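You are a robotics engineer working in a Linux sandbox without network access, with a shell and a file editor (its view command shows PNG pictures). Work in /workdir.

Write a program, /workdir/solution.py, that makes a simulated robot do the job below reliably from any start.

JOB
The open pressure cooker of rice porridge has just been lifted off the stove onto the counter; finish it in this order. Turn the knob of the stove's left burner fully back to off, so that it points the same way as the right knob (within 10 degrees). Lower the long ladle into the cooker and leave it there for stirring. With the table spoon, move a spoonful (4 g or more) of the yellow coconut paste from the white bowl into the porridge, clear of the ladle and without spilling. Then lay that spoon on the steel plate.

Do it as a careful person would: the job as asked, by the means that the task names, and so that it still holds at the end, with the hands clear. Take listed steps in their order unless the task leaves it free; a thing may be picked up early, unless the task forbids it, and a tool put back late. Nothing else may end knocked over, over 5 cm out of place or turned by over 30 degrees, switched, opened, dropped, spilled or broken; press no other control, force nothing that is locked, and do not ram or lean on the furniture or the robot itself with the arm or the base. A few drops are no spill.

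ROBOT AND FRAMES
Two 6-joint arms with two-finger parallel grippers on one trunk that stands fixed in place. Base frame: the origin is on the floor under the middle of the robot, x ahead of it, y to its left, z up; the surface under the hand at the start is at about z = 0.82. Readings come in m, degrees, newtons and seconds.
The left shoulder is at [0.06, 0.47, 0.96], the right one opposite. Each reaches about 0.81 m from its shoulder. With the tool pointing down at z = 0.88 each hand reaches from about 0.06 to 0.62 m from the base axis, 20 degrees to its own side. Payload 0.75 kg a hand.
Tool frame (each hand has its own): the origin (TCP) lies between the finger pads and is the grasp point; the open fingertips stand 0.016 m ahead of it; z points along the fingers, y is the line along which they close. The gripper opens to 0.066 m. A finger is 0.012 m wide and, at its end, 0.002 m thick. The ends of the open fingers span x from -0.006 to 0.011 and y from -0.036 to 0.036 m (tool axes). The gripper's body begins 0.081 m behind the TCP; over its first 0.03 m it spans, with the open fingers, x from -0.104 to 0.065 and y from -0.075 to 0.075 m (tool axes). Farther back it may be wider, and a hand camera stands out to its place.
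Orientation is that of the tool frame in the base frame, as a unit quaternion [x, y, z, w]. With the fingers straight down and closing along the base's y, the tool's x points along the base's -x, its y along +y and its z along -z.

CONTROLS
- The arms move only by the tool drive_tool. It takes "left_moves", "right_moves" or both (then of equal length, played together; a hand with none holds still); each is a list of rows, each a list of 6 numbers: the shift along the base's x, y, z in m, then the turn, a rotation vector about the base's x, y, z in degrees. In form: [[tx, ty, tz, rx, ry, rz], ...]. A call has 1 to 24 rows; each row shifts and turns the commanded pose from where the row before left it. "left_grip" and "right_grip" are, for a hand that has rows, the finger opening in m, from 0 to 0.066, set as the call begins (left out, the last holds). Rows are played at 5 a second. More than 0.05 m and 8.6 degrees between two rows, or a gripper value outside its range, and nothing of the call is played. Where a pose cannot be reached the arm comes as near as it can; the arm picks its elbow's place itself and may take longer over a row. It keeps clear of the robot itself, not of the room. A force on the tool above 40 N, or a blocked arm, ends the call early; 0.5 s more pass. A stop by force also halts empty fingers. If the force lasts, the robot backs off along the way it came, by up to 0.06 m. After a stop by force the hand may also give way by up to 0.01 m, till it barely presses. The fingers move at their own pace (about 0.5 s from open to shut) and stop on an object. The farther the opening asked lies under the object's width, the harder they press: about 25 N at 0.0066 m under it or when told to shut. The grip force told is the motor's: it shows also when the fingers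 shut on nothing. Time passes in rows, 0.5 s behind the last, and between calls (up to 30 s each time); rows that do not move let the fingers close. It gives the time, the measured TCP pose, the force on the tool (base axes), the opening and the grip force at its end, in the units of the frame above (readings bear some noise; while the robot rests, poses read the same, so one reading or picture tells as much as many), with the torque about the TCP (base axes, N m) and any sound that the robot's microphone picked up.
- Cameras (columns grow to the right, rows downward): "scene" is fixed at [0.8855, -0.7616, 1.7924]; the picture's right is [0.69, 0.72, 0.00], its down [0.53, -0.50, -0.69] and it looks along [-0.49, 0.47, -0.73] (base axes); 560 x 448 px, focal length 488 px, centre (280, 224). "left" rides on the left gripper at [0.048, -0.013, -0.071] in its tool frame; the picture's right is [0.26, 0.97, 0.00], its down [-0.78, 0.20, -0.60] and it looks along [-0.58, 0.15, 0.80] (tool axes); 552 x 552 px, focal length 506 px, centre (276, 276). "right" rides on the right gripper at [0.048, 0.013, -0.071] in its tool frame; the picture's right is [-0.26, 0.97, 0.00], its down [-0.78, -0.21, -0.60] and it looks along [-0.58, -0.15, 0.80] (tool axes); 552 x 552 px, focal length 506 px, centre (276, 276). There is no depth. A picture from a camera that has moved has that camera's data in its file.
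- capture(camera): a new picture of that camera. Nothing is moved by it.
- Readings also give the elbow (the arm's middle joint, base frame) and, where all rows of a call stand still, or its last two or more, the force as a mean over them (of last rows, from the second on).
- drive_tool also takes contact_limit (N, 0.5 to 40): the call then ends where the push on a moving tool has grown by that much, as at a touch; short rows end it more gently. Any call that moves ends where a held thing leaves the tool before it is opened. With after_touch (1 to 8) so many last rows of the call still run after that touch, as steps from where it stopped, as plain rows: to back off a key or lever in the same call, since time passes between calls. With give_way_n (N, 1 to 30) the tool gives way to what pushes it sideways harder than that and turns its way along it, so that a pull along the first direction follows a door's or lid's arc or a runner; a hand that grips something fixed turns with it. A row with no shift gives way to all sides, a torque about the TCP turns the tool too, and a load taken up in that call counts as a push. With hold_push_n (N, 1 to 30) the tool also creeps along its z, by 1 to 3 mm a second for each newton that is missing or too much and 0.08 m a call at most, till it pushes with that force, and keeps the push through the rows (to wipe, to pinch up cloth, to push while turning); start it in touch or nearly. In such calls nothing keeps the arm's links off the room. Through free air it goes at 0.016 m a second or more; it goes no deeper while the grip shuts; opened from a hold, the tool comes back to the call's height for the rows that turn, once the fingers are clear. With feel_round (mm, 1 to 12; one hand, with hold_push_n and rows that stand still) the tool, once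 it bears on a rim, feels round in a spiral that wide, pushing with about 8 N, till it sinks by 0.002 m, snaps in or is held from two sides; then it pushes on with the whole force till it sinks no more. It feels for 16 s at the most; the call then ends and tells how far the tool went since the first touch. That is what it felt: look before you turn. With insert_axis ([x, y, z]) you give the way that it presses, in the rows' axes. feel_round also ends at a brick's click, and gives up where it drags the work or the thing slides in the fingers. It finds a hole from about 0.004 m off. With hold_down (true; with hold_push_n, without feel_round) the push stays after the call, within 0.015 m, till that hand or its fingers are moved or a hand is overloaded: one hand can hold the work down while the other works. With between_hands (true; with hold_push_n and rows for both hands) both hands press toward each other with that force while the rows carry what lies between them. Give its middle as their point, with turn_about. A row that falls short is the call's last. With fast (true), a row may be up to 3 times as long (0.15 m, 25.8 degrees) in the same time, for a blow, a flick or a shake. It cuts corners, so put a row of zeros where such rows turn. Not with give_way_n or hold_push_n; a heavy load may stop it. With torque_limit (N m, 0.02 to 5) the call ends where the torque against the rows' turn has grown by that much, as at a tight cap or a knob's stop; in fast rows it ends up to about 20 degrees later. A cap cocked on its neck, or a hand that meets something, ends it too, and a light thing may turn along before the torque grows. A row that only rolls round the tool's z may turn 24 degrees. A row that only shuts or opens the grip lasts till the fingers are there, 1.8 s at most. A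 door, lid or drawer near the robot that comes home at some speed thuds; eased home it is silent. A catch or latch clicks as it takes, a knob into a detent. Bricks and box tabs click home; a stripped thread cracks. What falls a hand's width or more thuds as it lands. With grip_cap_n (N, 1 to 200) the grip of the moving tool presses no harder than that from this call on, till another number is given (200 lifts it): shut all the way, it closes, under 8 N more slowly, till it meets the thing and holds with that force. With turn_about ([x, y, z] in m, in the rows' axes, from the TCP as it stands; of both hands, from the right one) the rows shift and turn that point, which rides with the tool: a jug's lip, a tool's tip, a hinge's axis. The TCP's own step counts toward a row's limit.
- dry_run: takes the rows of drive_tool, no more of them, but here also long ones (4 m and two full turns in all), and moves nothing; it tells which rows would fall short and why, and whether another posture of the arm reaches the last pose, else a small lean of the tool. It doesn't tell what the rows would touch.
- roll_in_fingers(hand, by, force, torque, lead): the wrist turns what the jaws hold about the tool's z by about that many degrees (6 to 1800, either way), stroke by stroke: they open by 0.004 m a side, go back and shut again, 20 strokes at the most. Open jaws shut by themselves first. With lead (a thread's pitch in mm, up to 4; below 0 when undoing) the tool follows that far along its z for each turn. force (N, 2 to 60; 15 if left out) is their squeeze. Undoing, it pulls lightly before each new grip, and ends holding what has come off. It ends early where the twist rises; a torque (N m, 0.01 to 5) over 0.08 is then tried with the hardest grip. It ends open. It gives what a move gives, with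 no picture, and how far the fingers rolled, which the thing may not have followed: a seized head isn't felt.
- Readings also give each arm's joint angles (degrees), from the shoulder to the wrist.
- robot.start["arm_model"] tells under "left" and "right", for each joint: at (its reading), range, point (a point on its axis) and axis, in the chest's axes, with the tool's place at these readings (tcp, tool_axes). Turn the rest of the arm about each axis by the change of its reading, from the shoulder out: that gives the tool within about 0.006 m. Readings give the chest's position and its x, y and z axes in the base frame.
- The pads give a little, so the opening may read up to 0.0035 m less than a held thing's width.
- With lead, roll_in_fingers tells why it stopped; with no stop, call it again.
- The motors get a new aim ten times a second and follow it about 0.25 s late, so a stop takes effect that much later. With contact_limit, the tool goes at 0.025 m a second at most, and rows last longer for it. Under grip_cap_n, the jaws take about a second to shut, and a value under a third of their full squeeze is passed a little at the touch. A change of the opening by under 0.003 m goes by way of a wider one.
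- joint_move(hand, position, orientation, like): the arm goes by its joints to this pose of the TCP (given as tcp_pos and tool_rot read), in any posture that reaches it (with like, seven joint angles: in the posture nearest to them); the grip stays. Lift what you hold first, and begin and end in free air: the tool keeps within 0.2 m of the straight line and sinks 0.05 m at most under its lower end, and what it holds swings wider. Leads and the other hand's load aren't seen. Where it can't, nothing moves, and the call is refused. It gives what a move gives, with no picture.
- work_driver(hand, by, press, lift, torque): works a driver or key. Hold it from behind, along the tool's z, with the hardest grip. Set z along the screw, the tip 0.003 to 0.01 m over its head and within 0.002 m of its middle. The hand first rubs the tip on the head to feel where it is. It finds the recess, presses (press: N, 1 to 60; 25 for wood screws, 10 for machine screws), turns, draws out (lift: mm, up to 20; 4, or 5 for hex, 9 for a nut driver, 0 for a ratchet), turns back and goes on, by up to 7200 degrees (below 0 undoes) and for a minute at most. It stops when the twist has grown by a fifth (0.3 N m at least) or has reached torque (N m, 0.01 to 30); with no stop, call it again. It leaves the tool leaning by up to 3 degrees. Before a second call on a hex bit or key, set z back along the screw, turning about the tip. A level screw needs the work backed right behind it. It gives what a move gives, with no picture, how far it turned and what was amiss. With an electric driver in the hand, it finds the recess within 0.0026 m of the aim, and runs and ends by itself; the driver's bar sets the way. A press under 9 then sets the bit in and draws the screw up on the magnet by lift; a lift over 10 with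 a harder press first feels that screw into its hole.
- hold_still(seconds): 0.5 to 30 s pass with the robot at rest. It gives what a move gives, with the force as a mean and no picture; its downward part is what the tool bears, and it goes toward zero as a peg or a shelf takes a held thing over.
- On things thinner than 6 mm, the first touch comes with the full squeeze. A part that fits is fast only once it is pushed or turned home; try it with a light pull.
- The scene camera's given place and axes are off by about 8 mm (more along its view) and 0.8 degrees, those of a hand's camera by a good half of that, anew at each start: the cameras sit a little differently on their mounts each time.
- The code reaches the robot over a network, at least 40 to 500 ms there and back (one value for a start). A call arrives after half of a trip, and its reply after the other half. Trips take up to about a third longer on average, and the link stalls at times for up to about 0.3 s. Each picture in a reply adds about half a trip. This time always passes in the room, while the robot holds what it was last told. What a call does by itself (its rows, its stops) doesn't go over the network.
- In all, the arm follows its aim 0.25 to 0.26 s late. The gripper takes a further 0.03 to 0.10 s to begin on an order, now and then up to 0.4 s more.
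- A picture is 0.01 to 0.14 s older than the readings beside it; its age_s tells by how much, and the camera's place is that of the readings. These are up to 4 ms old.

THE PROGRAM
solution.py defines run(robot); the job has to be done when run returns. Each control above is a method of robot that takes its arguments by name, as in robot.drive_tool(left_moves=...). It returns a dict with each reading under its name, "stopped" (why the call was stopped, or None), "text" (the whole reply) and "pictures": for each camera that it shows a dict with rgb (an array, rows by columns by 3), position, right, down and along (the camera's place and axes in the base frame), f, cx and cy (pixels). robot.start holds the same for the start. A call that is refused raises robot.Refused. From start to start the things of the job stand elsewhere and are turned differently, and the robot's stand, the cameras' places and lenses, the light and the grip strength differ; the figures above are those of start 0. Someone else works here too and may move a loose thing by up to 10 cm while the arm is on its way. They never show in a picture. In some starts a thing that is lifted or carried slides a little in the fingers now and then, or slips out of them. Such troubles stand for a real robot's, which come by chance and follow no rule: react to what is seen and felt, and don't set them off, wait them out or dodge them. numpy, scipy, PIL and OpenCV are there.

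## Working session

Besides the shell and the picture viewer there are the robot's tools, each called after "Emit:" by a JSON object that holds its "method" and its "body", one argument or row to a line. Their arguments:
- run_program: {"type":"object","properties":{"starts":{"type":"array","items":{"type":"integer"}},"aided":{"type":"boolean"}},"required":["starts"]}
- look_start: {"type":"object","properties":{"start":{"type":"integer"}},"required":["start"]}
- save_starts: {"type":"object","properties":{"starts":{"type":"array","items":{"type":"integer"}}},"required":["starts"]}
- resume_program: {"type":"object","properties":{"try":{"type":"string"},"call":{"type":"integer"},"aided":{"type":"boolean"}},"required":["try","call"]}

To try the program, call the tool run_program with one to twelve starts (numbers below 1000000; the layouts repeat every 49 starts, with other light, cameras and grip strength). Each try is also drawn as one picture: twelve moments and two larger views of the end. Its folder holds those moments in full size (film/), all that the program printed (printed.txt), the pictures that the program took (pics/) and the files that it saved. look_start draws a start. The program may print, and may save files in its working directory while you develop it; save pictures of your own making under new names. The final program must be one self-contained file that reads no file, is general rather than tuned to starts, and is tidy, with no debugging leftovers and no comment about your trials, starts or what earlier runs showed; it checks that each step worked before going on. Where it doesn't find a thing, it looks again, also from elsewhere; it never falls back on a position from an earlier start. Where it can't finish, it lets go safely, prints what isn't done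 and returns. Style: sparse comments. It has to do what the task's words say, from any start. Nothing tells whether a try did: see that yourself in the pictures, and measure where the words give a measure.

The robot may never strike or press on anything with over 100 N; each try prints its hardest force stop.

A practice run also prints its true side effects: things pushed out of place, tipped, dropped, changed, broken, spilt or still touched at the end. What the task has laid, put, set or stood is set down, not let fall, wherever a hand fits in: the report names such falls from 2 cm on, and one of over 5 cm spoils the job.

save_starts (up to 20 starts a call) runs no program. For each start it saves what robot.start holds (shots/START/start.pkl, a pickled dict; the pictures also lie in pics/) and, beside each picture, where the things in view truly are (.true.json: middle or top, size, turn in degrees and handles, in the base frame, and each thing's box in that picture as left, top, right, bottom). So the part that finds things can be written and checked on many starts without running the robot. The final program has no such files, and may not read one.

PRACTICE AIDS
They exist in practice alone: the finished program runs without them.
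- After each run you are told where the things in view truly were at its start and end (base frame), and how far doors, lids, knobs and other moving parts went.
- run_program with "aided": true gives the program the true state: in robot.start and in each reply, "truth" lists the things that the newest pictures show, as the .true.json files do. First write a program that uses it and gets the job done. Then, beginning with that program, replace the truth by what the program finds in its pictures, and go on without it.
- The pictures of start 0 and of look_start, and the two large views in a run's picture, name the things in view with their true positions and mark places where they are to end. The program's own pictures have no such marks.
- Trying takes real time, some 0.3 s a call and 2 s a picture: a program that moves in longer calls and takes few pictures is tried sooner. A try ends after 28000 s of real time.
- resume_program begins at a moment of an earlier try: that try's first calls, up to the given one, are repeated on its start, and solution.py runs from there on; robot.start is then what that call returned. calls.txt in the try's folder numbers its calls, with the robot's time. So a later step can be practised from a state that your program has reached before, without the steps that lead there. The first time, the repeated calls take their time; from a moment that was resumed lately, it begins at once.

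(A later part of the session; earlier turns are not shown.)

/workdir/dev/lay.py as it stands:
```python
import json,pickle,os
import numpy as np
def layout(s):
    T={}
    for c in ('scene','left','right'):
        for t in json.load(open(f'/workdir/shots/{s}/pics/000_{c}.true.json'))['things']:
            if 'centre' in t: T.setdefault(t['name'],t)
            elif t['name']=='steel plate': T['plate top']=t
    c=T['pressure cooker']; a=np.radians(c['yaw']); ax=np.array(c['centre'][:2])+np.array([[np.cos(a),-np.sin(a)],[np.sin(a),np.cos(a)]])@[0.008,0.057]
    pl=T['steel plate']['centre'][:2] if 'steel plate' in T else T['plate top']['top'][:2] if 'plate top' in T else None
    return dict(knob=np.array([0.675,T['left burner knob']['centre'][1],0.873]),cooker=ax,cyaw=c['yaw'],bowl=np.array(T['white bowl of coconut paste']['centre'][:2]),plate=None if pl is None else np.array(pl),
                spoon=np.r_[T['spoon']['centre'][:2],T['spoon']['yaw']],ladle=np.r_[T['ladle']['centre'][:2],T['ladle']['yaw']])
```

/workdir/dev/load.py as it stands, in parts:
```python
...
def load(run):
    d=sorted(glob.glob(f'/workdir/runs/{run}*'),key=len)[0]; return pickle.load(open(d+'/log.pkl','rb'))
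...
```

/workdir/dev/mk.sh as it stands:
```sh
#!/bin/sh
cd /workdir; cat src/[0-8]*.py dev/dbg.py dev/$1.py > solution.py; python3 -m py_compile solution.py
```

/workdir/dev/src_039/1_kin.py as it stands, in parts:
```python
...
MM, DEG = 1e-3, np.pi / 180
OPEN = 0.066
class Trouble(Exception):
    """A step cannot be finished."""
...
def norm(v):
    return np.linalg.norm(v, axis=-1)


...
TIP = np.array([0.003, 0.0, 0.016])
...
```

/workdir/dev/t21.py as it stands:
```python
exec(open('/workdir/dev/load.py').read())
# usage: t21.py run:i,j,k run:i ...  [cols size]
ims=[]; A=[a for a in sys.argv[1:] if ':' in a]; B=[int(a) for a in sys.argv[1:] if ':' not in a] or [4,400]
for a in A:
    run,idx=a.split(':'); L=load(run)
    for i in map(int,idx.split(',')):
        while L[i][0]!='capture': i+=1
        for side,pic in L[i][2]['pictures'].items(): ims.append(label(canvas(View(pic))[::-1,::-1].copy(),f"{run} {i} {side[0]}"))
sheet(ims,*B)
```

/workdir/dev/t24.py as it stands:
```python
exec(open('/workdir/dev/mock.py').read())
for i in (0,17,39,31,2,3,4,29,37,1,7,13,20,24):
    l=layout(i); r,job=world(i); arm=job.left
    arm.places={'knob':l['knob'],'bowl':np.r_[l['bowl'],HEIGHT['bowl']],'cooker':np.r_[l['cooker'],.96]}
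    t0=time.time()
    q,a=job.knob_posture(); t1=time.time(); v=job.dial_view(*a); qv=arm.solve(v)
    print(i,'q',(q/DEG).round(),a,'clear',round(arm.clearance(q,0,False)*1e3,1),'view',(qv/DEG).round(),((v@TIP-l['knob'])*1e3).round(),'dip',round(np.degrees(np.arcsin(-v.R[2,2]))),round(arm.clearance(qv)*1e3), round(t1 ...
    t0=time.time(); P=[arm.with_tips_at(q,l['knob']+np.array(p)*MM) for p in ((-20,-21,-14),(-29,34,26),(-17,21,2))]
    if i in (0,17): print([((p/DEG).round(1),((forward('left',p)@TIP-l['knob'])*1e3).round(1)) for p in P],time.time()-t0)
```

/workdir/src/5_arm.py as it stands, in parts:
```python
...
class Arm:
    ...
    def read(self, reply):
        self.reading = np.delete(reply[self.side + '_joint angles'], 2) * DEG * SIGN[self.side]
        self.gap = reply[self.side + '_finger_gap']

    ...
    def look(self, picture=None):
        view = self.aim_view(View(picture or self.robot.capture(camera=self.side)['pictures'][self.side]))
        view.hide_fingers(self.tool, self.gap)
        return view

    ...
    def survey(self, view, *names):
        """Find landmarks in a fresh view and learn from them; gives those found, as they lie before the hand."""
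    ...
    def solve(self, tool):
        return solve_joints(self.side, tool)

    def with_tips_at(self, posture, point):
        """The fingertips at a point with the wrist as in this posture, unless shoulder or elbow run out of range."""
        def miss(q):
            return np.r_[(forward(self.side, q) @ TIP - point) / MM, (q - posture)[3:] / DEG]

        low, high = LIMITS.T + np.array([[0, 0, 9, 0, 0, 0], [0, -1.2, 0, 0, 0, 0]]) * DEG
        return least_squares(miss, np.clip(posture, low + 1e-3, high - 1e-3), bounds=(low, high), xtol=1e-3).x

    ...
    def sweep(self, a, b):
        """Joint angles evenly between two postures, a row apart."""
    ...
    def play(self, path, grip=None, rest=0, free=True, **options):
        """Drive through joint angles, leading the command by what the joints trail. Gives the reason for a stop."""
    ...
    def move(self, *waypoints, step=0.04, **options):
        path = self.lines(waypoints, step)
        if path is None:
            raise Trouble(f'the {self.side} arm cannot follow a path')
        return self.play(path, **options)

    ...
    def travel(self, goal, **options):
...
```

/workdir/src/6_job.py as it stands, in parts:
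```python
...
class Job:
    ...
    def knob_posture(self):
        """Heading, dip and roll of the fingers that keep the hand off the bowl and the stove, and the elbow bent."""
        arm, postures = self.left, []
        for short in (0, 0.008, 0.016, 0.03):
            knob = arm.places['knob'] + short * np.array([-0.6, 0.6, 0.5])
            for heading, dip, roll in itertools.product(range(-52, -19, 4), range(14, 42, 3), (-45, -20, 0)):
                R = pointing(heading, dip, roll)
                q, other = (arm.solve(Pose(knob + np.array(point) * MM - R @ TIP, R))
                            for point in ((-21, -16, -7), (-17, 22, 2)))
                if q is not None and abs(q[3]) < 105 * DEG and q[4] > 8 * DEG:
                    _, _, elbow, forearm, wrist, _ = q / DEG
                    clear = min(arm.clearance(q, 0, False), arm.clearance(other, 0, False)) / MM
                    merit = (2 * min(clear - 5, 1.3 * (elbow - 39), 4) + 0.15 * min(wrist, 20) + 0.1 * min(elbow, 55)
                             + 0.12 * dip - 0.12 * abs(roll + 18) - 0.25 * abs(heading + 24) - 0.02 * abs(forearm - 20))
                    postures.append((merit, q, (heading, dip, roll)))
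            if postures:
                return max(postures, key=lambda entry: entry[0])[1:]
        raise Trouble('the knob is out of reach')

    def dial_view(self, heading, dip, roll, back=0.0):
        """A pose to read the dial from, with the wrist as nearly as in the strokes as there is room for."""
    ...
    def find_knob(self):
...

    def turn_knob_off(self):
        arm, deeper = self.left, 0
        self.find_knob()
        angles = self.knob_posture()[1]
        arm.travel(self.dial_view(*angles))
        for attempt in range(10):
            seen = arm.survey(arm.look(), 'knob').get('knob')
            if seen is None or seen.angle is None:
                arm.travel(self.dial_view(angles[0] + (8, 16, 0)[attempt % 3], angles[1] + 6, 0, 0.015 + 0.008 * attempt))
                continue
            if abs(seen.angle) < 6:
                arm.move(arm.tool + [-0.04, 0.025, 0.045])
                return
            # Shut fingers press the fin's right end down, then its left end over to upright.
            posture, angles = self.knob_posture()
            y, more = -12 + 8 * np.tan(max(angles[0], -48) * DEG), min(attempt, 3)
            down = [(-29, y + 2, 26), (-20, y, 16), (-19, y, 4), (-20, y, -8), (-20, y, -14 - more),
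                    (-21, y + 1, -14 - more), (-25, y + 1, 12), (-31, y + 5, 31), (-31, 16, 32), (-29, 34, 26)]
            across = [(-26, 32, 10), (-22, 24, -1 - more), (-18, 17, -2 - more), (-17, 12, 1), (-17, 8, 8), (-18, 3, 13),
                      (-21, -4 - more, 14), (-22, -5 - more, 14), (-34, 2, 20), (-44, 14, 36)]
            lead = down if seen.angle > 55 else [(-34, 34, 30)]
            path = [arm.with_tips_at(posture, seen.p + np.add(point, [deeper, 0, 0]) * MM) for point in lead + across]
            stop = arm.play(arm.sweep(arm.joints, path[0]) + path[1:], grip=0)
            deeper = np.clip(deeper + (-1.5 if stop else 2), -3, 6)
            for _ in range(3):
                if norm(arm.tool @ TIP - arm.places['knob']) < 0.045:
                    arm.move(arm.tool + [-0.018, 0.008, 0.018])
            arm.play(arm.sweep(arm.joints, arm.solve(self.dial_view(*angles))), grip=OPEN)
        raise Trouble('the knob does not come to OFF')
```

```bash
cd /workdir; python3 - <<'E'
p='src/6_job.py'; s=open(p).read()
s=s.replace("- 0.02 * abs(forearm - 20))","- 0.05 * max(abs(forearm), 30))")
a=s.index('    def turn_knob_off')
s=s[:a]+'''    def stroke_knob(self, dial, posture, heading, deeper):
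        """Shut fingers press the fin's right end down, then its left end over to upright. Gives the reason for a stop.

        The push to the right keeps its distance from the shoulder: the arm gives way sideways, but hardly lengthways."""
        arm, y = self.left, -12 + 8 * np.tan(max(heading, -48) * DEG)
        z = np.clip(24 - 0.48 * dial.angle, 0, 15)
        down = [(-29, y + 2, 26), (-20, y, 16), (-19, y, 4), (-20, y, -8), (-21, y, -14), (-22, y + 1, -14),
                (-25, y + 1, 12), (-31, y + 5, 31), (-32, 16, 32), (-31, 35, 26)]
        across = [(-28, 33, z + 10), (-22, 24, z), (-19, 17, z), (-19, 12, 5 + 0.7 * z), (-21, 7, 11 + 0.3 * z),
                  (-23, 2, 15), (-26, -4, 16), (-27, -5, 16), (-36, 3, 20), (-44, 14, 36)]
        path = [arm.with_tips_at(posture, dial.p + np.add(point, [deeper, 0, 0]) * MM)
                for point in (down if dial.angle > 55 else [(-35, 35, 30)]) + across]
        stop = arm.play(arm.sweep(arm.joints, path[0]) + path[1:], grip=0)
        for _ in range(3):
            if norm(arm.tool @ TIP - dial.p) < 0.045:
                arm.move(arm.tool + [-0.018, 0.008, 0.018])
        return stop

    def turn_knob_off(self):
        arm, deeper, before, stop = self.left, 0, 360, None
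        self.find_knob()
        posture, angles = self.knob_posture()
        arm.travel(self.dial_view(*angles))
        for attempt in range(12):
            dial = arm.survey(arm.look(), 'knob').get('knob')
            if dial is None or dial.angle is None:
                arm.travel(self.dial_view(angles[0] + (8, 16, 0)[attempt % 3], angles[1] + 6, 0, 0.015 + 0.008 * attempt))
                continue
            if abs(dial.angle) < 6:
                arm.move(arm.tool + [-0.04, 0.025, 0.045])
                return
            viewed = posture
            if attempt < 2:
                posture, angles = self.knob_posture()
            if abs(posture[3] - viewed[3]) < 25 * DEG:
                deeper = np.clip(deeper + (-2 if stop else 2.5 * (dial.angle > before - 12)), -4, 6)
                before, stop = dial.angle, self.stroke_knob(dial, posture, angles[0], deeper)
            arm.play(arm.sweep(arm.joints, arm.solve(self.dial_view(*angles))), grip=OPEN)
        raise Trouble('the knob does not come to OFF')
'''
open(p,'w').write(s)
E
cd dev; python3 t24.py | cut -c1-70 | grep -v array; ./mk.sh x1
```

```text
0 q [-41.  67.  34.   4.  15. -49.] (-40, 26, -45) clear -1.1 view [-4
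17 q [-41.  67.  34.   4.  15. -49.] (-40, 26, -45) clear 7.8 view [-4
39 q [-38.  66.  42. -97.   9.  80.] (-48, 17, -20) clear 8.9 view [-3
31 q [-39.  61.  39.   4.  28. -50.] (-36, 38, -45) clear 5.8 view [-3
2 q [-42.  62.  40.  32.  29. -59.] (-24, 35, -20) clear 12.3 view [-4
3 q [-41.  60.  42.  25.  25. -51.] (-28, 35, -20) clear 13.6 view [-4
4 q [-35.  59.  46. -33.  20.  19.] (-48, 32, -20) clear 12.5 view [-3
29 q [-41.  60.  42.  25.  25. -51.] (-28, 35, -20) clear 14.4 view [-
37 q [-42.  62.  40.  32.  29. -59.] (-24, 35, -20) clear 11.5 view [-
1 q [-42.  60.  44.  41.  24. -68.] (-24, 32, -20) clear 28.2 view [-4
7 q [-38.  53.  55.  29.  24. -56.] (-24, 38, -20) clear 24.7 view [-3
13 q [-36.  53.  53.   7.  25. -28.] (-32, 41, -20) clear 8.6 view [-3
20 q [-40.  60.  44.  17.  23. -40.] (-32, 35, -20) clear 11.9 view [-
24 q [-40.  60.  44.  17.  23. -40.] (-32, 35, -20) clear 12.9 view [-
```

Emit:
{"method": "run_program", "body": {
  "starts": [4,31,0,17,11,2,49,80,1,88],
  "aided": true
}}

```text
start 4: the program ran to its end; ended at 13 s after 8 calls; force stops 0; side effects: none; picture: runs/046_start4/film.png
truly, at the start (base frame, m): left burner knob middle [0.666, 0.02, 0.873], turned to 90.0 degrees (shut 0.0, open 180.0); ladle middle [0.298, -0.397, 0.825], turned -89.0 degrees; pressure cooker middle [0.507, -0.201, 0.89], turned 7.0 degrees; spoon middle [0.31, 0.113, 0.829], turned -125.0 degrees; white bowl of coconut paste middle [0.469, 0.092, 0.85], turned 5.0 degrees; steel plate top [0.352, 0.372, 0.821], turned 156.0 degrees; steel plate middle [0.352, 0.372, 0.83], turned 156.0 degrees
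truly, at the end (base frame, m): left burner knob middle [0.666, 0.02, 0.873], turned to -0.0 degrees (shut 0.0, open 180.0); ladle middle [0.298, -0.397, 0.825], turned -89.0 degrees; pressure cooker middle [0.507, -0.201, 0.89], turned 7.0 degrees; spoon middle [0.31, 0.113, 0.829], turned -125.0 degrees; white bowl of coconut paste middle [0.469, 0.092, 0.85], turned 5.0 degrees; steel plate top [0.352, 0.372, 0.821], turned 156.0 degrees; lighter button middle [0.716, -0.132, 0.916], slid to -0.0 (shut 0.0, open 0.014); left burner head middle [0.844, 0.05, 0.914], turned -90.0 degrees; left pan support middle [0.844, 0.05, 0.919], turned -90.0 degrees; pressure weight middle [0.735, 0.265, 0.837], turned -90.0 degrees; gas lighter middle [0.805, -0.139, 0.915], turned -94.0 degrees; gas stove middle [0.824, -0.147, 0.867], turned -90.0 degrees; right burner knob middle [0.666, -0.291, 0.873], turned to 0.0 degrees (shut 0.0, open 180.0); steel plate middle [0.352, 0.372, 0.83], turned 156.0 degrees
truly, parts that move: left burner knob turns from 0 (shut) to 180 (open) degrees: 90 at the start, -0 to 90 on the way, -0 at the end; lighter button slides from 0 (shut) to 14 (open) mm: -0 at the start, -0 to -0 on the way, -0 at the end; right burner knob turns from 0 (shut) to 180 (open) degrees: 0 at the start, 0 to 0 on the way, 0 at the end
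[-0.0] 12.5 [(-36, 35, -20)]

start 31: the program ran to its end; ended at 25 s after 14 calls; force stops 1, the hardest at 40 N; side effects: none; picture: runs/046_start31/film.png
truly, at the start (base frame, m): left burner knob middle [0.666, 0.02, 0.873], turned to 90.0 degrees (shut 0.0, open 180.0); ladle middle [0.29, -0.165, 0.825], turned 98.0 degrees; pressure cooker middle [0.503, -0.3, 0.89], turned 12.0 degrees; spoon middle [0.32, 0.11, 0.829], turned -60.0 degrees; white bowl of coconut paste middle [0.499, 0.059, 0.85], turned -134.0 degrees; steel plate top [0.366, 0.364, 0.821], turned -63.0 degrees; steel plate middle [0.366, 0.364, 0.83], turned -63.0 degrees
truly, at the end (base frame, m): left burner knob middle [0.666, 0.019, 0.873], turned to -0.0 degrees (shut 0.0, open 180.0); ladle middle [0.29, -0.165, 0.825], turned 98.0 degrees; pressure cooker middle [0.503, -0.3, 0.89], turned 12.0 degrees; spoon middle [0.32, 0.11, 0.829], turned -60.0 degrees; white bowl of coconut paste middle [0.499, 0.059, 0.85], turned -134.0 degrees; lighter button middle [0.717, -0.133, 0.916], slid to -0.0 (shut 0.0, open 0.014); left burner head middle [0.844, 0.049, 0.914], turned -90.0 degrees; left pan support middle [0.844, 0.049, 0.919], turned -90.0 degrees; pressure weight middle [0.735, 0.265, 0.837], turned -90.0 degrees; gas lighter middle [0.805, -0.139, 0.915], turned -94.0 degrees; gas stove middle [0.824, -0.147, 0.867], turned -90.0 degrees; right burner knob middle [0.666, -0.292, 0.873], turned to 0.0 degrees (shut 0.0, open 180.0); steel plate middle [0.366, 0.364, 0.83], turned -63.0 degrees
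truly, parts that move: left burner knob turns from 0 (shut) to 180 (open) degrees: 90 at the start, -0 to 90 on the way, -0 at the end; lighter button slides from 0 (shut) to 14 (open) mm: -0 at the start, -0 to -0 on the way, -0 at the end; right burner knob turns from 0 (shut) to 180 (open) degrees: 0 at the start, 0 to 0 on the way, 0 at the end
 !! #7 ['stopped in row 20 (left hand): at 40 N (the reading']
[90.0, 18.7, -0.0] 24.9 [(-32, 35, -45)]

start 0: the program ran to its end; ended at 19 s after 12 calls; force stops 1, the hardest at 40 N; side effects: none; picture: runs/046_start0/film.png
truly, at the start (base frame, m): left burner knob middle [0.666, -0.03, 0.873], turned to 90.0 degrees (shut 0.0, open 180.0); ladle middle [0.322, -0.579, 0.825], turned -87.0 degrees; pressure cooker middle [0.506, -0.277, 0.89], turned 6.0 degrees; spoon middle [0.281, 0.014, 0.829], turned -72.0 degrees; white bowl of coconut paste middle [0.492, 0.043, 0.85], turned 138.0 degrees; steel plate top [0.358, 0.412, 0.821], turned 6.0 degrees; steel plate middle [0.358, 0.412, 0.83], turned 6.0 degrees; steel bowl middle [0.585, 0.46, 0.845], turned -90.0 degrees; steel bowl middle [0.58, 0.605, 0.845], turned -90.0 degrees
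truly, at the end (base frame, m): left burner knob middle [0.666, -0.03, 0.873], turned to -0.0 degrees (shut 0.0, open 180.0); ladle middle [0.322, -0.579, 0.825], turned -87.0 degrees; pressure cooker middle [0.506, -0.277, 0.89], turned 6.0 degrees; spoon middle [0.281, 0.014, 0.829], turned -72.0 degrees; white bowl of coconut paste middle [0.492, 0.043, 0.85], turned 138.0 degrees; lighter button middle [0.717, -0.182, 0.916], slid to -0.0 (shut 0.0, open 0.014); left burner head middle [0.844, 0.0, 0.914], turned -90.0 degrees; left pan support middle [0.844, 0.0, 0.919], turned -90.0 degrees; pressure weight middle [0.735, 0.215, 0.837], turned -90.0 degrees; gas lighter middle [0.805, -0.189, 0.915], turned -94.0 degrees; gas stove middle [0.824, -0.197, 0.867], turned -90.0 degrees; right burner knob middle [0.666, -0.341, 0.873], turned to 0.0 degrees (shut 0.0, open 180.0); steel bowl middle [0.585, 0.46, 0.845], turned -90.0 degrees
truly, parts that move: left burner knob turns from 0 (shut) to 180 (open) degrees: 90 at the start, -0 to 90 on the way, -0 at the end; lighter button slides from 0 (shut) to 14 (open) mm: -0 at the start, -0 to -0 on the way, -0 at the end; right burner knob turns from 0 (shut) to 180 (open) degrees: 0 at the start, 0 to 0 on the way, 0 at the end
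 !! #5 ['stopped in row 17 (left hand): at 40 N (the reading']
[32.5, -0.0] 19.0 [(-40, 29, -45), (-40, 26, -45)]

start 17: the program ran to its end; ended at 24 s after 15 calls; force stops 2, the hardest at 40 N; side effects: none; picture: runs/046_start17/film.png
truly, at the start (base frame, m): left burner knob middle [0.666, -0.03, 0.873], turned to 90.0 degrees (shut 0.0, open 180.0); ladle middle [0.298, -0.447, 0.825], turned -89.0 degrees; pressure cooker middle [0.432, -0.227, 0.89], turned 0.0 degrees; spoon middle [0.312, 0.061, 0.829], turned 22.0 degrees; white bowl of coconut paste middle [0.496, 0.071, 0.85], turned -10.0 degrees; steel plate top [0.378, 0.302, 0.821], turned -11.0 degrees; steel plate middle [0.378, 0.302, 0.83], turned -11.0 degrees
truly, at the end (base frame, m): left burner knob middle [0.666, -0.03, 0.873], turned to -0.0 degrees (shut 0.0, open 180.0); ladle middle [0.298, -0.447, 0.825], turned -89.0 degrees; pressure cooker middle [0.432, -0.227, 0.89], turned 0.0 degrees; spoon middle [0.312, 0.061, 0.829], turned 22.0 degrees; white bowl of coconut paste middle [0.496, 0.071, 0.85], turned -10.0 degrees; lighter button middle [0.717, -0.183, 0.916], slid to -0.0 (shut 0.0, open 0.014); left burner head middle [0.844, 0.0, 0.914], turned -90.0 degrees; left pan support middle [0.844, 0.0, 0.919], turned -90.0 degrees; gas lighter middle [0.805, -0.189, 0.915], turned -94.0 degrees; gas stove middle [0.824, -0.197, 0.867], turned -90.0 degrees; steel plate middle [0.378, 0.302, 0.83], turned -11.0 degrees; right burner knob middle [0.666, -0.341, 0.873], turned to 0.0 degrees (shut 0.0, open 180.0); steel bowl middle [0.585, 0.46, 0.845], turned -90.0 degrees
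truly, parts that move: left burner knob turns from 0 (shut) to 180 (open) degrees: 90 at the start, -0 to 90 on the way, -0 at the end; lighter button slides from 0 (shut) to 14 (open) mm: -0 at the start, -0 to -0 on the way, -0 at the end; right burner knob turns from 0 (shut) to 180 (open) degrees: 0 at the start, 0 to 0 on the way, 0 at the end
 !! #7 ['stopped in row 19 (left hand): at 40 N (the reading']
 !! #11 ['stopped in row 10 (left hand): at 40 N (the reading']
[90.0, 26.8, -0.0] 23.5 [(-44, 23, -45), (-44, 23, -45)]

start 11: the program ran to its end; ended at 20 s after 12 calls; force stops 1, the hardest at 40 N; side effects: none; picture: runs/046_start11/film.png
truly, at the start (base frame, m): left burner knob middle [0.666, 0.02, 0.873], turned to 90.0 degrees (shut 0.0, open 180.0); ladle middle [0.298, -0.397, 0.825], turned -89.0 degrees; pressure cooker middle [0.432, -0.177, 0.89], turned 0.0 degrees; spoon middle [0.304, 0.157, 0.829], turned -79.0 degrees; white bowl of coconut paste middle [0.47, 0.13, 0.85], turned -90.0 degrees; steel plate top [0.369, 0.4, 0.821], turned -166.0 degrees
truly, at the end (base frame, m): left burner knob middle [0.666, 0.019, 0.873], turned to -0.0 degrees (shut 0.0, open 180.0); ladle middle [0.298, -0.397, 0.825], turned -89.0 degrees; pressure cooker middle [0.432, -0.177, 0.89], turned 0.0 degrees; spoon middle [0.304, 0.157, 0.829], turned -79.0 degrees; white bowl of coconut paste middle [0.47, 0.13, 0.85], turned -90.0 degrees; steel plate top [0.369, 0.4, 0.821], turned -166.0 degrees; lighter button middle [0.717, -0.133, 0.916], slid to -0.0 (shut 0.0, open 0.014); left burner head middle [0.844, 0.049, 0.914], turned -90.0 degrees; left pan support middle [0.844, 0.049, 0.919], turned -90.0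 degrees; pressure weight middle [0.735, 0.265, 0.837], turned -90.0 degrees; gas lighter middle [0.805, -0.139, 0.915], turned -94.0 degrees; gas stove middle [0.824, -0.147, 0.867], turned -90.0 degrees; right burner knob middle [0.666, -0.292, 0.873], turned to 0.0 degrees (shut 0.0, open 180.0); steel plate middle [0.369, 0.4, 0.83], turned -166.0 degrees
truly, parts that move: left burner knob turns from 0 (shut) to 180 (open) degrees: 90 at the start, -0 to 90 on the way, -0 at the end; lighter button slides from 0 (shut) to 14 (open) mm: -0 at the start, -0 to -0 on the way, -0 at the end; right burner knob turns from 0 (shut) to 180 (open) degrees: 0 at the start, 0 to 0 on the way, 0 at the end
 !! #5 ['stopped in row 16 (left hand): at 40 N (the reading']
[26.6, -0.0] 20.1 [(-28, 32, -20), (-28, 32, -20)]

start 2: the program ran to its end; ended at 15 s after 8 calls; force stops 0; side effects: none; picture: runs/046_start2/film.png
truly, at the start (base frame, m): left burner knob middle [0.666, 0.02, 0.873], turned to 90.0 degrees (shut 0.0, open 180.0); ladle middle [0.298, -0.397, 0.825], turned -89.0 degrees; pressure cooker middle [0.432, -0.177, 0.89], turned 0.0 degrees; spoon middle [0.305, 0.096, 0.829], turned -168.0 degrees; white bowl of coconut paste middle [0.49, 0.099, 0.85], turned -85.0 degrees; steel plate top [0.336, 0.323, 0.821], turned 160.0 degrees; steel plate middle [0.336, 0.323, 0.83], turned 160.0 degrees
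truly, at the end (base frame, m): left burner knob middle [0.666, 0.02, 0.873], turned to -0.0 degrees (shut 0.0, open 180.0); ladle middle [0.298, -0.397, 0.825], turned -89.0 degrees; pressure cooker middle [0.432, -0.177, 0.89], turned 0.0 degrees; spoon middle [0.305, 0.096, 0.829], turned -168.0 degrees; white bowl of coconut paste middle [0.49, 0.099, 0.85], turned -85.0 degrees; steel plate top [0.336, 0.323, 0.821], turned 160.0 degrees; lighter button middle [0.716, -0.132, 0.916], slid to -0.0 (shut 0.0, open 0.014); left burner head middle [0.844, 0.05, 0.914], turned -90.0 degrees; left pan support middle [0.844, 0.05, 0.919], turned -90.0 degrees; gas lighter middle [0.805, -0.139, 0.915], turned -94.0 degrees; gas stove middle [0.824, -0.147, 0.867], turned -90.0 degrees; steel plate middle [0.336, 0.323, 0.83], turned 160.0 degrees; right burner knob middle [0.666, -0.291, 0.873], turned to 0.0 degrees (shut 0.0, open 180.0)
truly, parts that move: left burner knob turns from 0 (shut) to 180 (open) degrees: 90 at the start, -0 to 90 on the way, -0 at the end; lighter button slides from 0 (shut) to 14 (open) mm: -0 at the start, -0 to -0 on the way, -0 at the end; right burner knob turns from 0 (shut) to 180 (open) degrees: 0 at the start, 0 to 0 on the way, 0 at the end
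[-0.0] 14.9 [(-40, 38, -20)]

start 49: the program ran to its end; ended at 27 s after 14 calls; force stops 1, the hardest at 40 N; side effects: none; picture: runs/046_start49/film.png
truly, at the start (base frame, m): left burner knob middle [0.666, -0.03, 0.873], turned to 90.0 degrees (shut 0.0, open 180.0); ladle middle [0.322, -0.579, 0.825], turned -87.0 degrees; pressure cooker middle [0.506, -0.277, 0.89], turned 6.0 degrees; spoon middle [0.281, 0.014, 0.829], turned -73.0 degrees; white bowl of coconut paste middle [0.492, 0.043, 0.85], turned 138.0 degrees; steel plate top [0.358, 0.412, 0.821], turned 6.0 degrees
truly, at the end (base frame, m): left burner knob middle [0.666, -0.03, 0.873], turned to -0.0 degrees (shut 0.0, open 180.0); ladle middle [0.322, -0.579, 0.825], turned -87.0 degrees; pressure cooker middle [0.506, -0.277, 0.89], turned 6.0 degrees; spoon middle [0.281, 0.014, 0.829], turned -73.0 degrees; white bowl of coconut paste middle [0.491, 0.043, 0.85], turned 138.0 degrees; steel plate top [0.358, 0.412, 0.821], turned 6.0 degrees; lighter button middle [0.717, -0.183, 0.916], slid to -0.0 (shut 0.0, open 0.014); left burner head middle [0.844, 0.0, 0.914], turned -90.0 degrees; left pan support middle [0.844, 0.0, 0.919], turned -90.0 degrees; gas lighter middle [0.805, -0.189, 0.915], turned -94.0 degrees; gas stove middle [0.824, -0.197, 0.867], turned -90.0 degrees; right burner knob middle [0.666, -0.341, 0.873], turned to 0.0 degrees (shut 0.0, open 180.0); steel bowl middle [0.585, 0.46, 0.845], turned -90.0 degrees
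truly, parts that move: left burner knob turns from 0 (shut) to 180 (open) degrees: 90 at the start, -0 to 90 on the way, -0 at the end; lighter button slides from 0 (shut) to 14 (open) mm: -0 at the start, -0 to -0 on the way, -0 at the end; right burner knob turns from 0 (shut) to 180 (open) degrees: 0 at the start, 0 to 0 on the way, 0 at the end
 !! #5 ['stopped in row 17 (left hand): at 40 N (the reading']
[29.0, 29.0, -0.0] 26.4 [(-36, 26, -45), (-48, 23, 0)]

start 80: the program ran to its end; ended at 17 s after 12 calls; force stops 1, the hardest at 40 N; side effects: none; picture: runs/046_start80/film.png
truly, at the start (base frame, m): left burner knob middle [0.666, 0.02, 0.873], turned to 90.0 degrees (shut 0.0, open 180.0); ladle middle [0.29, -0.165, 0.825], turned 98.0 degrees; pressure cooker middle [0.503, -0.3, 0.89], turned 12.0 degrees; spoon middle [0.32, 0.11, 0.829], turned -60.0 degrees; white bowl of coconut paste middle [0.499, 0.059, 0.85], turned -134.0 degrees; steel plate top [0.366, 0.364, 0.821], turned -63.0 degrees; steel plate middle [0.366, 0.364, 0.83], turned -63.0 degrees
truly, at the end (base frame, m): left burner knob middle [0.666, 0.02, 0.873], turned to -0.0 degrees (shut 0.0, open 180.0); ladle middle [0.29, -0.165, 0.825], turned 98.0 degrees; pressure cooker middle [0.503, -0.3, 0.89], turned 12.0 degrees; spoon middle [0.32, 0.11, 0.829], turned -60.0 degrees; white bowl of coconut paste middle [0.499, 0.059, 0.85], turned -134.0 degrees; steel plate top [0.366, 0.364, 0.821], turned -63.0 degrees; lighter button middle [0.717, -0.132, 0.916], slid to -0.0 (shut 0.0, open 0.014); left burner head middle [0.844, 0.05, 0.914], turned -90.0 degrees; left pan support middle [0.844, 0.05, 0.919], turned -90.0 degrees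; pressure weight middle [0.735, 0.265, 0.837], turned -90.0 degrees; gas lighter middle [0.805, -0.139, 0.915], turned -94.0 degrees; gas stove middle [0.824, -0.147, 0.867], turned -90.0 degrees; right burner knob middle [0.666, -0.291, 0.873], turned to 0.0 degrees (shut 0.0, open 180.0); steel plate middle [0.366, 0.364, 0.83], turned -63.0 degrees
truly, parts that move: left burner knob turns from 0 (shut) to 180 (open) degrees: 90 at the start, -0 to 90 on the way, -0 at the end; lighter button slides from 0 (shut) to 14 (open) mm: -0 at the start, -0 to -0 on the way, -0 at the end; right burner knob turns from 0 (shut) to 180 (open) degrees: 0 at the start, 0 to 0 on the way, 0 at the end
 !! #5 ['stopped in row 16 (left hand): at 40 N (the reading']
[36.9, -0.0] 17.3 [(-32, 35, -45), (-32, 35, -45)]

start 1: the program ran to its end; ended at 16 s after 8 calls; force stops 0; side effects: none; picture: runs/046_start1/film.png
truly, at the start (base frame, m): left burner knob middle [0.666, 0.02, 0.873], turned to 90.0 degrees (shut 0.0, open 180.0); ladle middle [0.301, -0.163, 0.825], turned 88.0 degrees; pressure cooker middle [0.476, -0.243, 0.89], turned 5.0 degrees; spoon middle [0.292, 0.101, 0.829], turned 155.0 degrees; white bowl of coconut paste middle [0.488, 0.166, 0.85], turned 96.0 degrees; steel plate top [0.386, 0.447, 0.821], turned -92.0 degrees
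truly, at the end (base frame, m): left burner knob middle [0.666, 0.02, 0.873], turned to -0.0 degrees (shut 0.0, open 180.0); ladle middle [0.301, -0.163, 0.825], turned 88.0 degrees; pressure cooker middle [0.476, -0.243, 0.89], turned 5.0 degrees; spoon middle [0.292, 0.101, 0.829], turned 155.0 degrees; white bowl of coconut paste middle [0.488, 0.166, 0.85], turned 96.0 degrees; steel plate top [0.386, 0.447, 0.821], turned -92.0 degrees; lighter button middle [0.716, -0.132, 0.916], slid to -0.0 (shut 0.0, open 0.014); left burner head middle [0.844, 0.05, 0.914], turned -90.0 degrees; left pan support middle [0.844, 0.05, 0.919], turned -90.0 degrees; gas lighter middle [0.805, -0.139, 0.915], turned -94.0 degrees; gas stove middle [0.824, -0.147, 0.867], turned -90.0 degrees; right burner knob middle [0.666, -0.291, 0.873], turned to 0.0 degrees (shut 0.0, open 180.0); steel plate middle [0.386, 0.447, 0.83], turned -92.0 degrees
truly, parts that move: left burner knob turns from 0 (shut) to 180 (open) degrees: 90 at the start, -0 to 90 on the way, -0 at the end; lighter button slides from 0 (shut) to 14 (open) mm: -0 at the start, -0 to -0 on the way, -0 at the end; right burner knob turns from 0 (shut) to 180 (open) degrees: 0 at the start, 0 to 0 on the way, 0 at the end
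[-0.0] 15.3 [(-28, 32, -20)]

start 88: the program ran to its end; ended at 15 s after 9 calls; force stops 0; side effects: none; picture: runs/046_start88/film.png
truly, at the start (base frame, m): left burner knob middle [0.666, -0.03, 0.873], turned to 90.0 degrees (shut 0.0, open 180.0); ladle middle [0.298, -0.447, 0.825], turned -89.0 degrees; pressure cooker middle [0.492, -0.289, 0.89], turned -5.0 degrees; spoon middle [0.296, 0.077, 0.829], turned 112.0 degrees; white bowl of coconut paste middle [0.472, 0.042, 0.85], turned -56.0 degrees; steel plate top [0.309, 0.315, 0.821], turned 84.0 degrees; steel plate middle [0.309, 0.315, 0.83], turned 84.0 degrees; steel bowl middle [0.585, 0.46, 0.845], turned -90.0 degrees; steel bowl middle [0.58, 0.605, 0.845], turned -90.0 degrees
truly, at the end (base frame, m): left burner knob middle [0.666, -0.03, 0.873], turned to -0.0 degrees (shut 0.0, open 180.0); ladle middle [0.298, -0.447, 0.825], turned -89.0 degrees; pressure cooker middle [0.492, -0.289, 0.89], turned -5.0 degrees; spoon middle [0.296, 0.077, 0.829], turned 112.0 degrees; white bowl of coconut paste middle [0.47, 0.044, 0.85], turned -52.0 degrees; steel plate top [0.309, 0.315, 0.821], turned 84.0 degrees; pressure weight middle [0.735, 0.215, 0.837], turned -90.0 degrees; lighter button middle [0.716, -0.182, 0.916], slid to -0.0 (shut 0.0, open 0.014); left burner head middle [0.844, 0.0, 0.914], turned -90.0 degrees; left pan support middle [0.844, 0.0, 0.919], turned -90.0 degrees; gas lighter middle [0.805, -0.189, 0.915], turned -94.0 degrees; gas stove middle [0.824, -0.197, 0.867], turned -90.0 degrees; right burner knob middle [0.666, -0.341, 0.873], turned to 0.0 degrees (shut 0.0, open 180.0); steel plate middle [0.309, 0.315, 0.83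], turned 84.0 degrees; steel bowl middle [0.585, 0.46, 0.845], turned -90.0 degrees
truly, parts that move: left burner knob turns from 0 (shut) to 180 (open) degrees: 90 at the start, -0 to 90 on the way, -0 at the end; lighter button slides from 0 (shut) to 14 (open) mm: -0 at the start, -0 to -0 on the way, -0 at the end; right burner knob turns from 0 (shut) to 180 (open) degrees: 0 at the start, 0 to 0 on the way, 0 at the end
[-0.0] 15.2 [(-52, 14, -20)]
```

```bash
cd /workdir/dev; for s in 0 2 3 4 8 13 1; do echo == $s; cat ../runs/039_start$s/printed.txt | cut -c1-110; done; cat > t35.py <<'E'
exec(open('/workdir/dev/load.py').read())
for run in sys.argv[1:]:
    L=load(run); print(run,' '.join(f"{i}{list(r['pictures'])[0][0]}:{r['snap'][list(r['pictures'])[0]]['held'] and r['snap'][list(r['pictures'])[0]]['held'][0] or ''}" for i,(n,k,r) in enumerate(L) if n=='capture'))
E
python3 t35.py 039_start0 039_start2 039_start3 039_start8 039_start1
```

```text
== 0
 hold ladle #25 [  8   5  -3   0 233]
 hold spoon #53 [ 4 -3  1  0 82]
[8, 38, 72, 81]
== 2
 hold ladle #24 [  4   4  -1  -1 236]
 spoon #48 None
 hold spoon #60 [-7  2  0  0 76]
 hold spoon #62 [ 4  5  2  1 74]
 hold spoon #77 [ 3  2 -6  2 74]
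[8, 37, 80, 89]
== 3
 hold ladle #24 [ -6  -3  -4  -1 239]
 hold ladle #30 [  3  -8  -2   1 241]
Trying again: the spoon has slipped from the fingers.
 hold spoon #70 [ 2 -5  1 -1 71]
 hold spoon #87 [ -7   0 -10   2  69]
 hold spoon #95 [-11   3  -2   3  69]
[8, 37, 90, 99]
== 4
 hold ladle #30 [ -1   6  -3  -1 240]
 hold spoon #69 [ 2  4  0 -1 77]
[14, 54, 88, 97]
== 8
Trying again: the ladle has slipped from the fingers.
 !! #25 ['stopped in row 1 (right hand): the held thing left the too']
 hold ladle #42 [  1   2  -1   0 241]
 spoon #66 None
 hold spoon #78 [ 0 -2 -1  3 30]
 hold spoon #92 [-3  0 -1  5 73]
 hold spoon #112 [-13   0  -5  10  69]
 hold spoon #116 [-12  -1  -2   3  69]
[8, 55, 111, 120]
== 13
 hold ladle #27 [ -7   5  -8  -1 245]
 hold ladle #33 [  2  -2  -5   2 248]
 hold spoon #60 [ 2  3 -2  1 50]
 spoon #71 None
Trying again: the spoon has slipped from the fingers.
 spoon #89 None
 hold spoon #100 [ 1 -3 -1  1 75]
 hold spoon #116 [-1  1  6  2 75]
 hold spoon #118 [-3 -6 -3  6 73]
[8, 39, 119, 128]
== 1
 ladle #20 None
 hold ladle #33 [  2  -2  -6   0 241]
TROUBLE the cooker is not to be seen ['persist', 'put_ladle', 'find_vessel']
[8]
039_start0 2l: 4l: 7l: 10l: 13r: 15r: 17r: 20r: 26r:l 29l: 30r:l 38l: 40l: 42l: 44l: 46l: 49l: 54l:s 56l:s 61l:s 63r: 65r: 67l:s 70r: 72l:s 74l:s 81l:
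039_start2 2l: 4l: 7l: 10l: 13r: 15r: 17r: 20r: 25r:l 28l: 29r:l 37l: 39l: 41l: 43l: 45l: 48l: 51l: 53l: 56l: 61l:s 63l:s 69l:s 71r: 73r: 75l:s 78r: 80l:s 82l:s 89l:
039_start3 2l: 4l: 7l: 10l: 13r: 15r: 17r: 20r: 25r:l 28l: 29r:l 37l: 39l: 41l: 43l: 46l: 49l: 56l: 58l: 60l: 63l: 66l: 71l:s 73l:s 79l:s 81r: 83r: 85l:s 88r: 90l:s 92l:s 99l:
039_start8 2l: 4l: 7l: 10l: 13r: 15r: 17r: 20r: 27l: 30r: 32r: 34r: 37r: 43r:l 46l: 47r:l 55l: 57l: 59l: 61l: 63l: 66l: 69l: 71l: 74l: 85l: 88l: 93l:s 95l:s 100l:s 102r: 104r: 106l:s 109r: 111l:s 113l:s 120l:
039_start1 2l: 4l: 7l: 10l: 13r: 15r: 17r: 20r: 24r: 26r: 29r: 34r:l 38l: 39r:l 46l: 48l: 50l: 52l: 54l: 56l: 58l:
```

```bash
cd /workdir/dev; python3 t21.py 039_start0:26,29,30,38,54,56,61,63,65,67,70,72,74,81 039_start1:46,48 4 450
```

```text
(no output)
```

View /workdir/dev/m0.png

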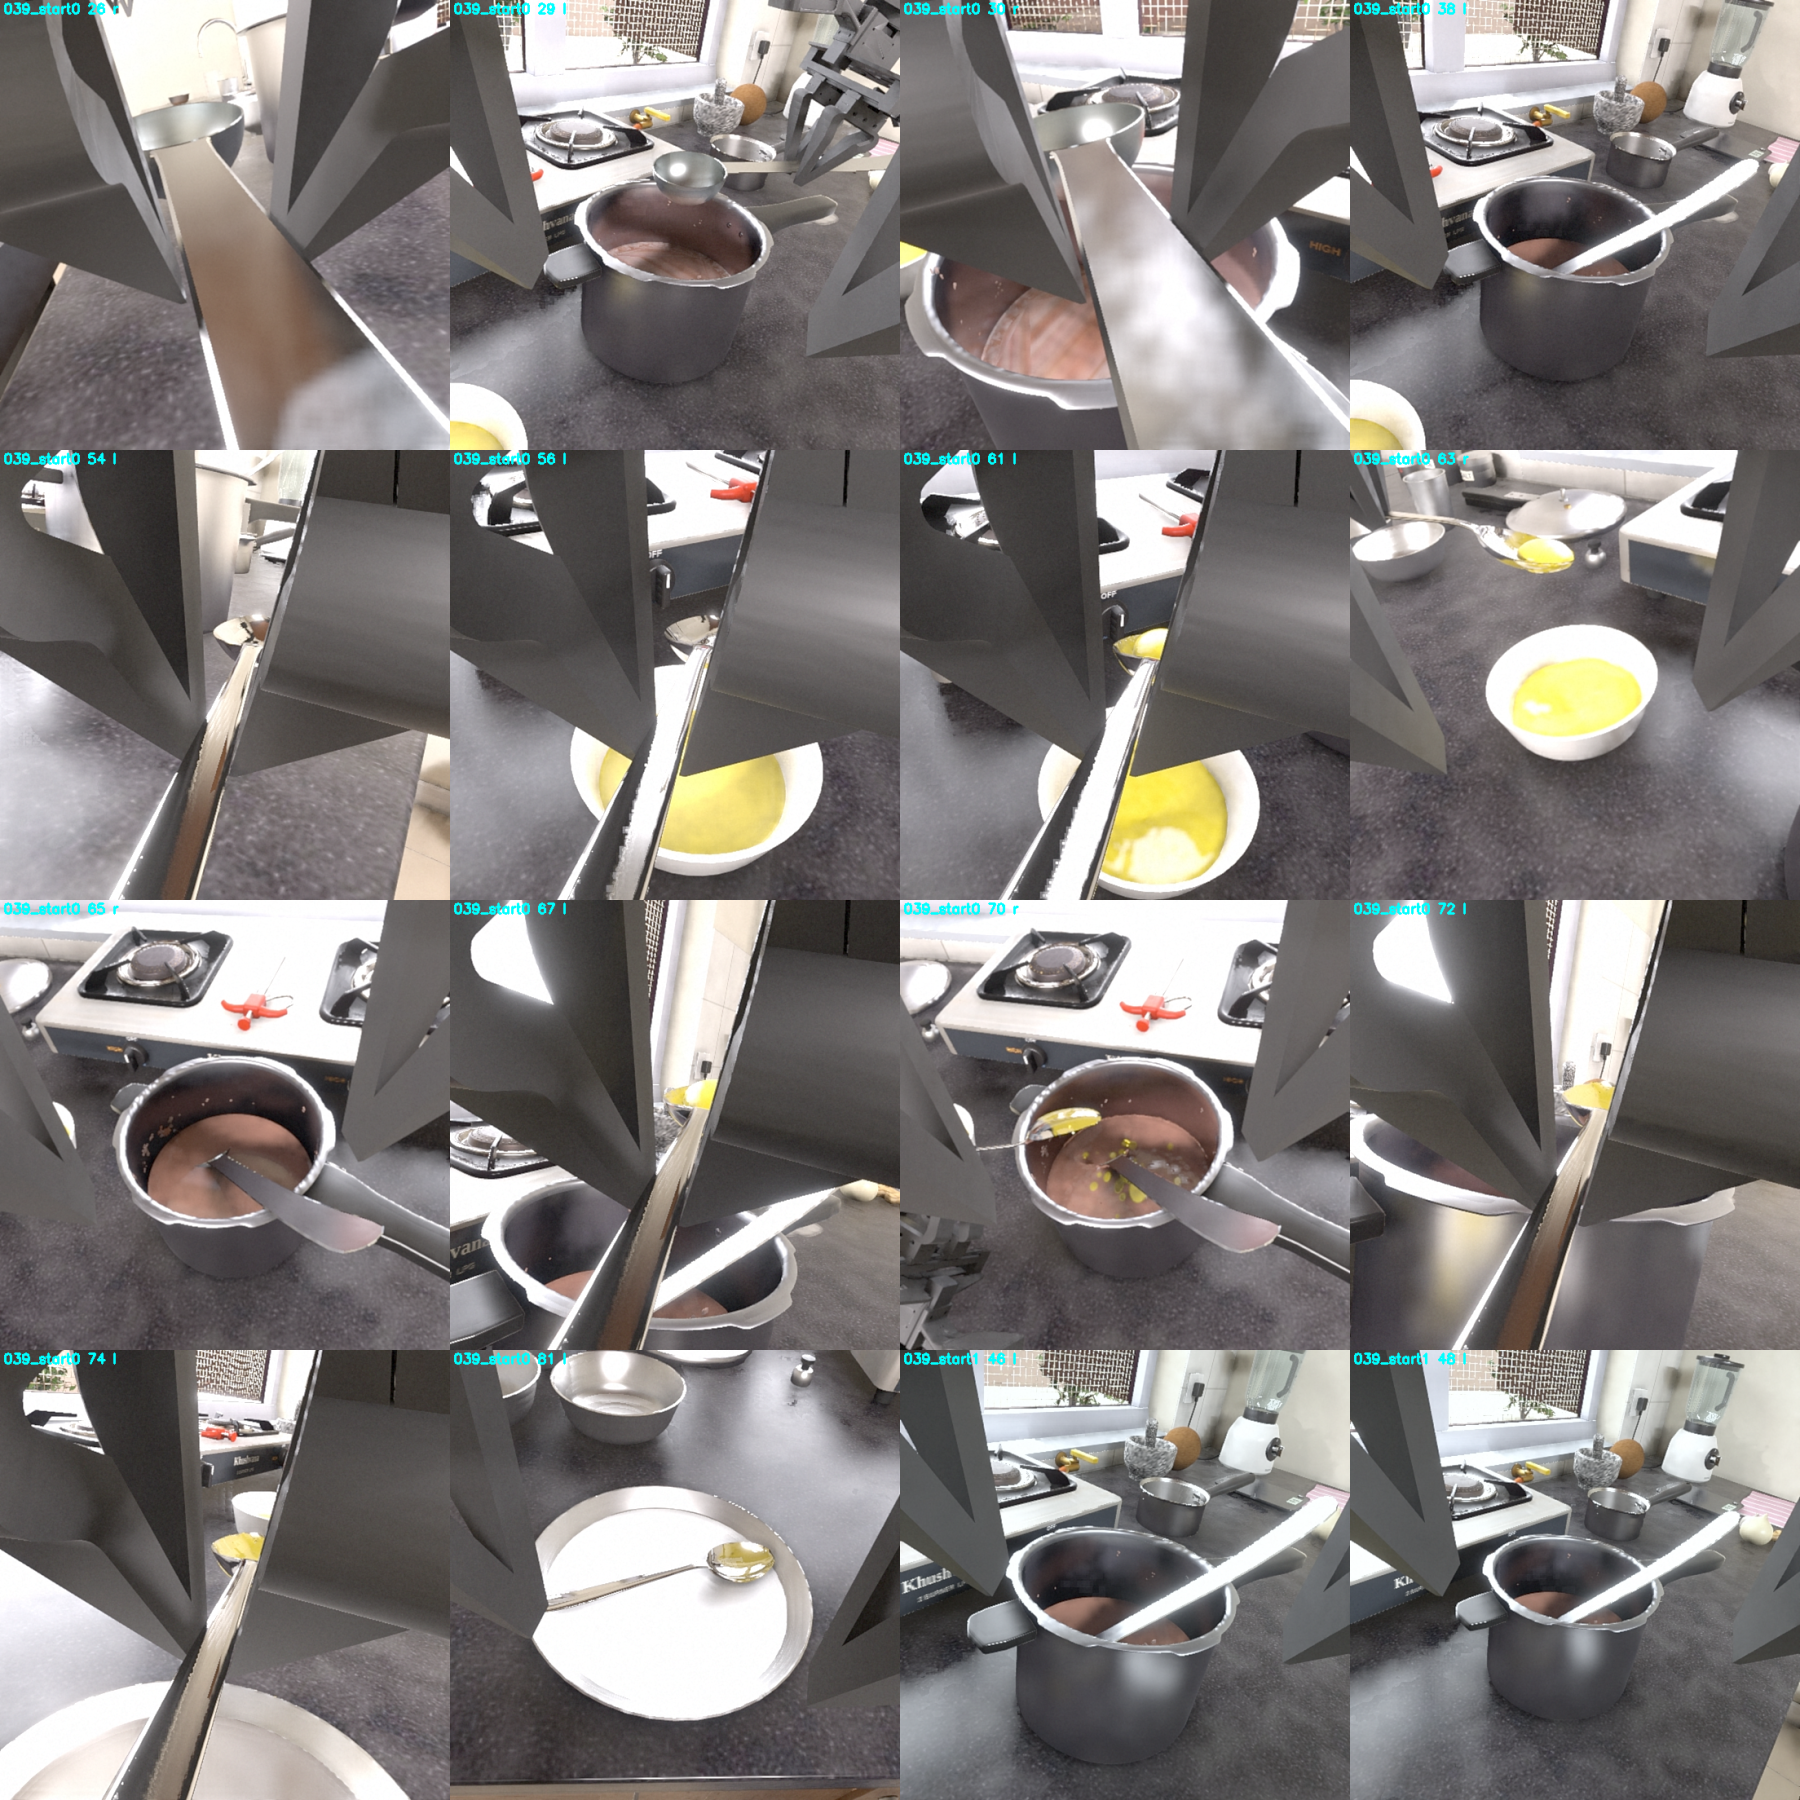

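```bash
cd /workdir/dev; cat t20.py t22.py | head -60; for d in ../runs/03[0-9]_*; do echo -n "$(basename $d) "; done
```

```text
exec(open('/workdir/dev/load.py').read())
run=sys.argv[1]; name=sys.argv[2]; want=set(map(int,sys.argv[3:])); ims=[]
for i,arm,pic,T in views(run,'left' if name=='spoon' else 'right'):
    if i not in want: continue
    v=arm.look(pic); doubt=arm.sighting_doubt(v.pose@[0,0,.25])+np.diag(spread(0,0,6)**2)
    G=search(v,SHAPES[name],COUNTER,range(0,360,3),5,least=.6)
    p=best_fit(v,name,G,doubt)
    if not p: print(i,None); continue
    t=T[name]; print(i,f'{p.support:.2f}/{soundness(name,p):.2f}',round(p.heading),t['yaw'],'roll',np.degrees(np.arcsin(p.R[2,1])).round(1),t['tilt'],(p.p-np.r_[t['centre'][:2],COUNTER])*1e3)
    uv,n,seen=v.trace(SHAPES[name],p); c=uv[seen].mean(0); h=np.ptp(uv[seen],axis=0).max()/2+15
    k=500/(2*h); M=np.array([[k,0,250-k*c[0]],[0,k,250-k*c[1]]])
    im=cv2.warpAffine(canvas(v),M,(500,500),flags=cv2.INTER_CUBIC)
    for q,a,s in zip(uv@M[:,:2].T+M[:,2],p.agree,seen): cv2.circle(im,tuple(np.int32(q).tolist()),1,(0,255,0) if a else (255,0,0) if s else (0,0,255),-1)
    ims.append(label(im[::-1,::-1].copy(),i))
sheet(ims,min(4,len(ims)),500)
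exec(open('/workdir/dev/load.py').read())
# crops round the spoon's scoop in right-camera pictures: t22.py run [run...]
ims=[]
for run in sys.argv[1:]:
  L=load(run)
  for i,(n,k,r) in enumerate(L):
    if n=='capture' and 'right' in r['pictures']:
        t=[t for t in r['truth'] if t['name']=='spoon']
        if not t or t[0]['centre'][2]<.87: continue
        t=t[0]; v=View(r['pictures']['right']); c=v.project(lying(t['centre'],t['yaw'],t['tilt'] if t['tilt']<60 else 0)@[.062,0,.004]); k=2.2
        M=np.array([[k,0,200-k*c[0]],[0,k,150-k*c[1]]])
        ims.append(label(cv2.warpAffine(canvas(v,1),M,(400,300),flags=cv2.INTER_CUBIC)[::-1,::-1].copy(),f"{run} {i} tilt {t['tilt']}"))
sheet(ims,4,400)
030_start10 030_start11 030_start12 030_start14 030_start15 030_start16 030_start18 030_start5 031_start15 032_start15 033_start15 034_start15 035_start15 036_start12 036_start15 037_start12 037_start15 038_start12 038_start6 039_start0 039_start1 039_start13 039_start17 039_start2 039_start3 039_start4 039_start8 
```

```bash
cd /workdir/dev; python3 t22.py 030_start10 030_start11 030_start12 030_start14 030_start15 030_start16 031_start15 032_start15 033_start15 034_start15 035_start15 036_start12 036_start15 037_start12 037_start15 038_start12 038_start6 039_start2 039_start3 039_start4
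```

```text
(no output)
```

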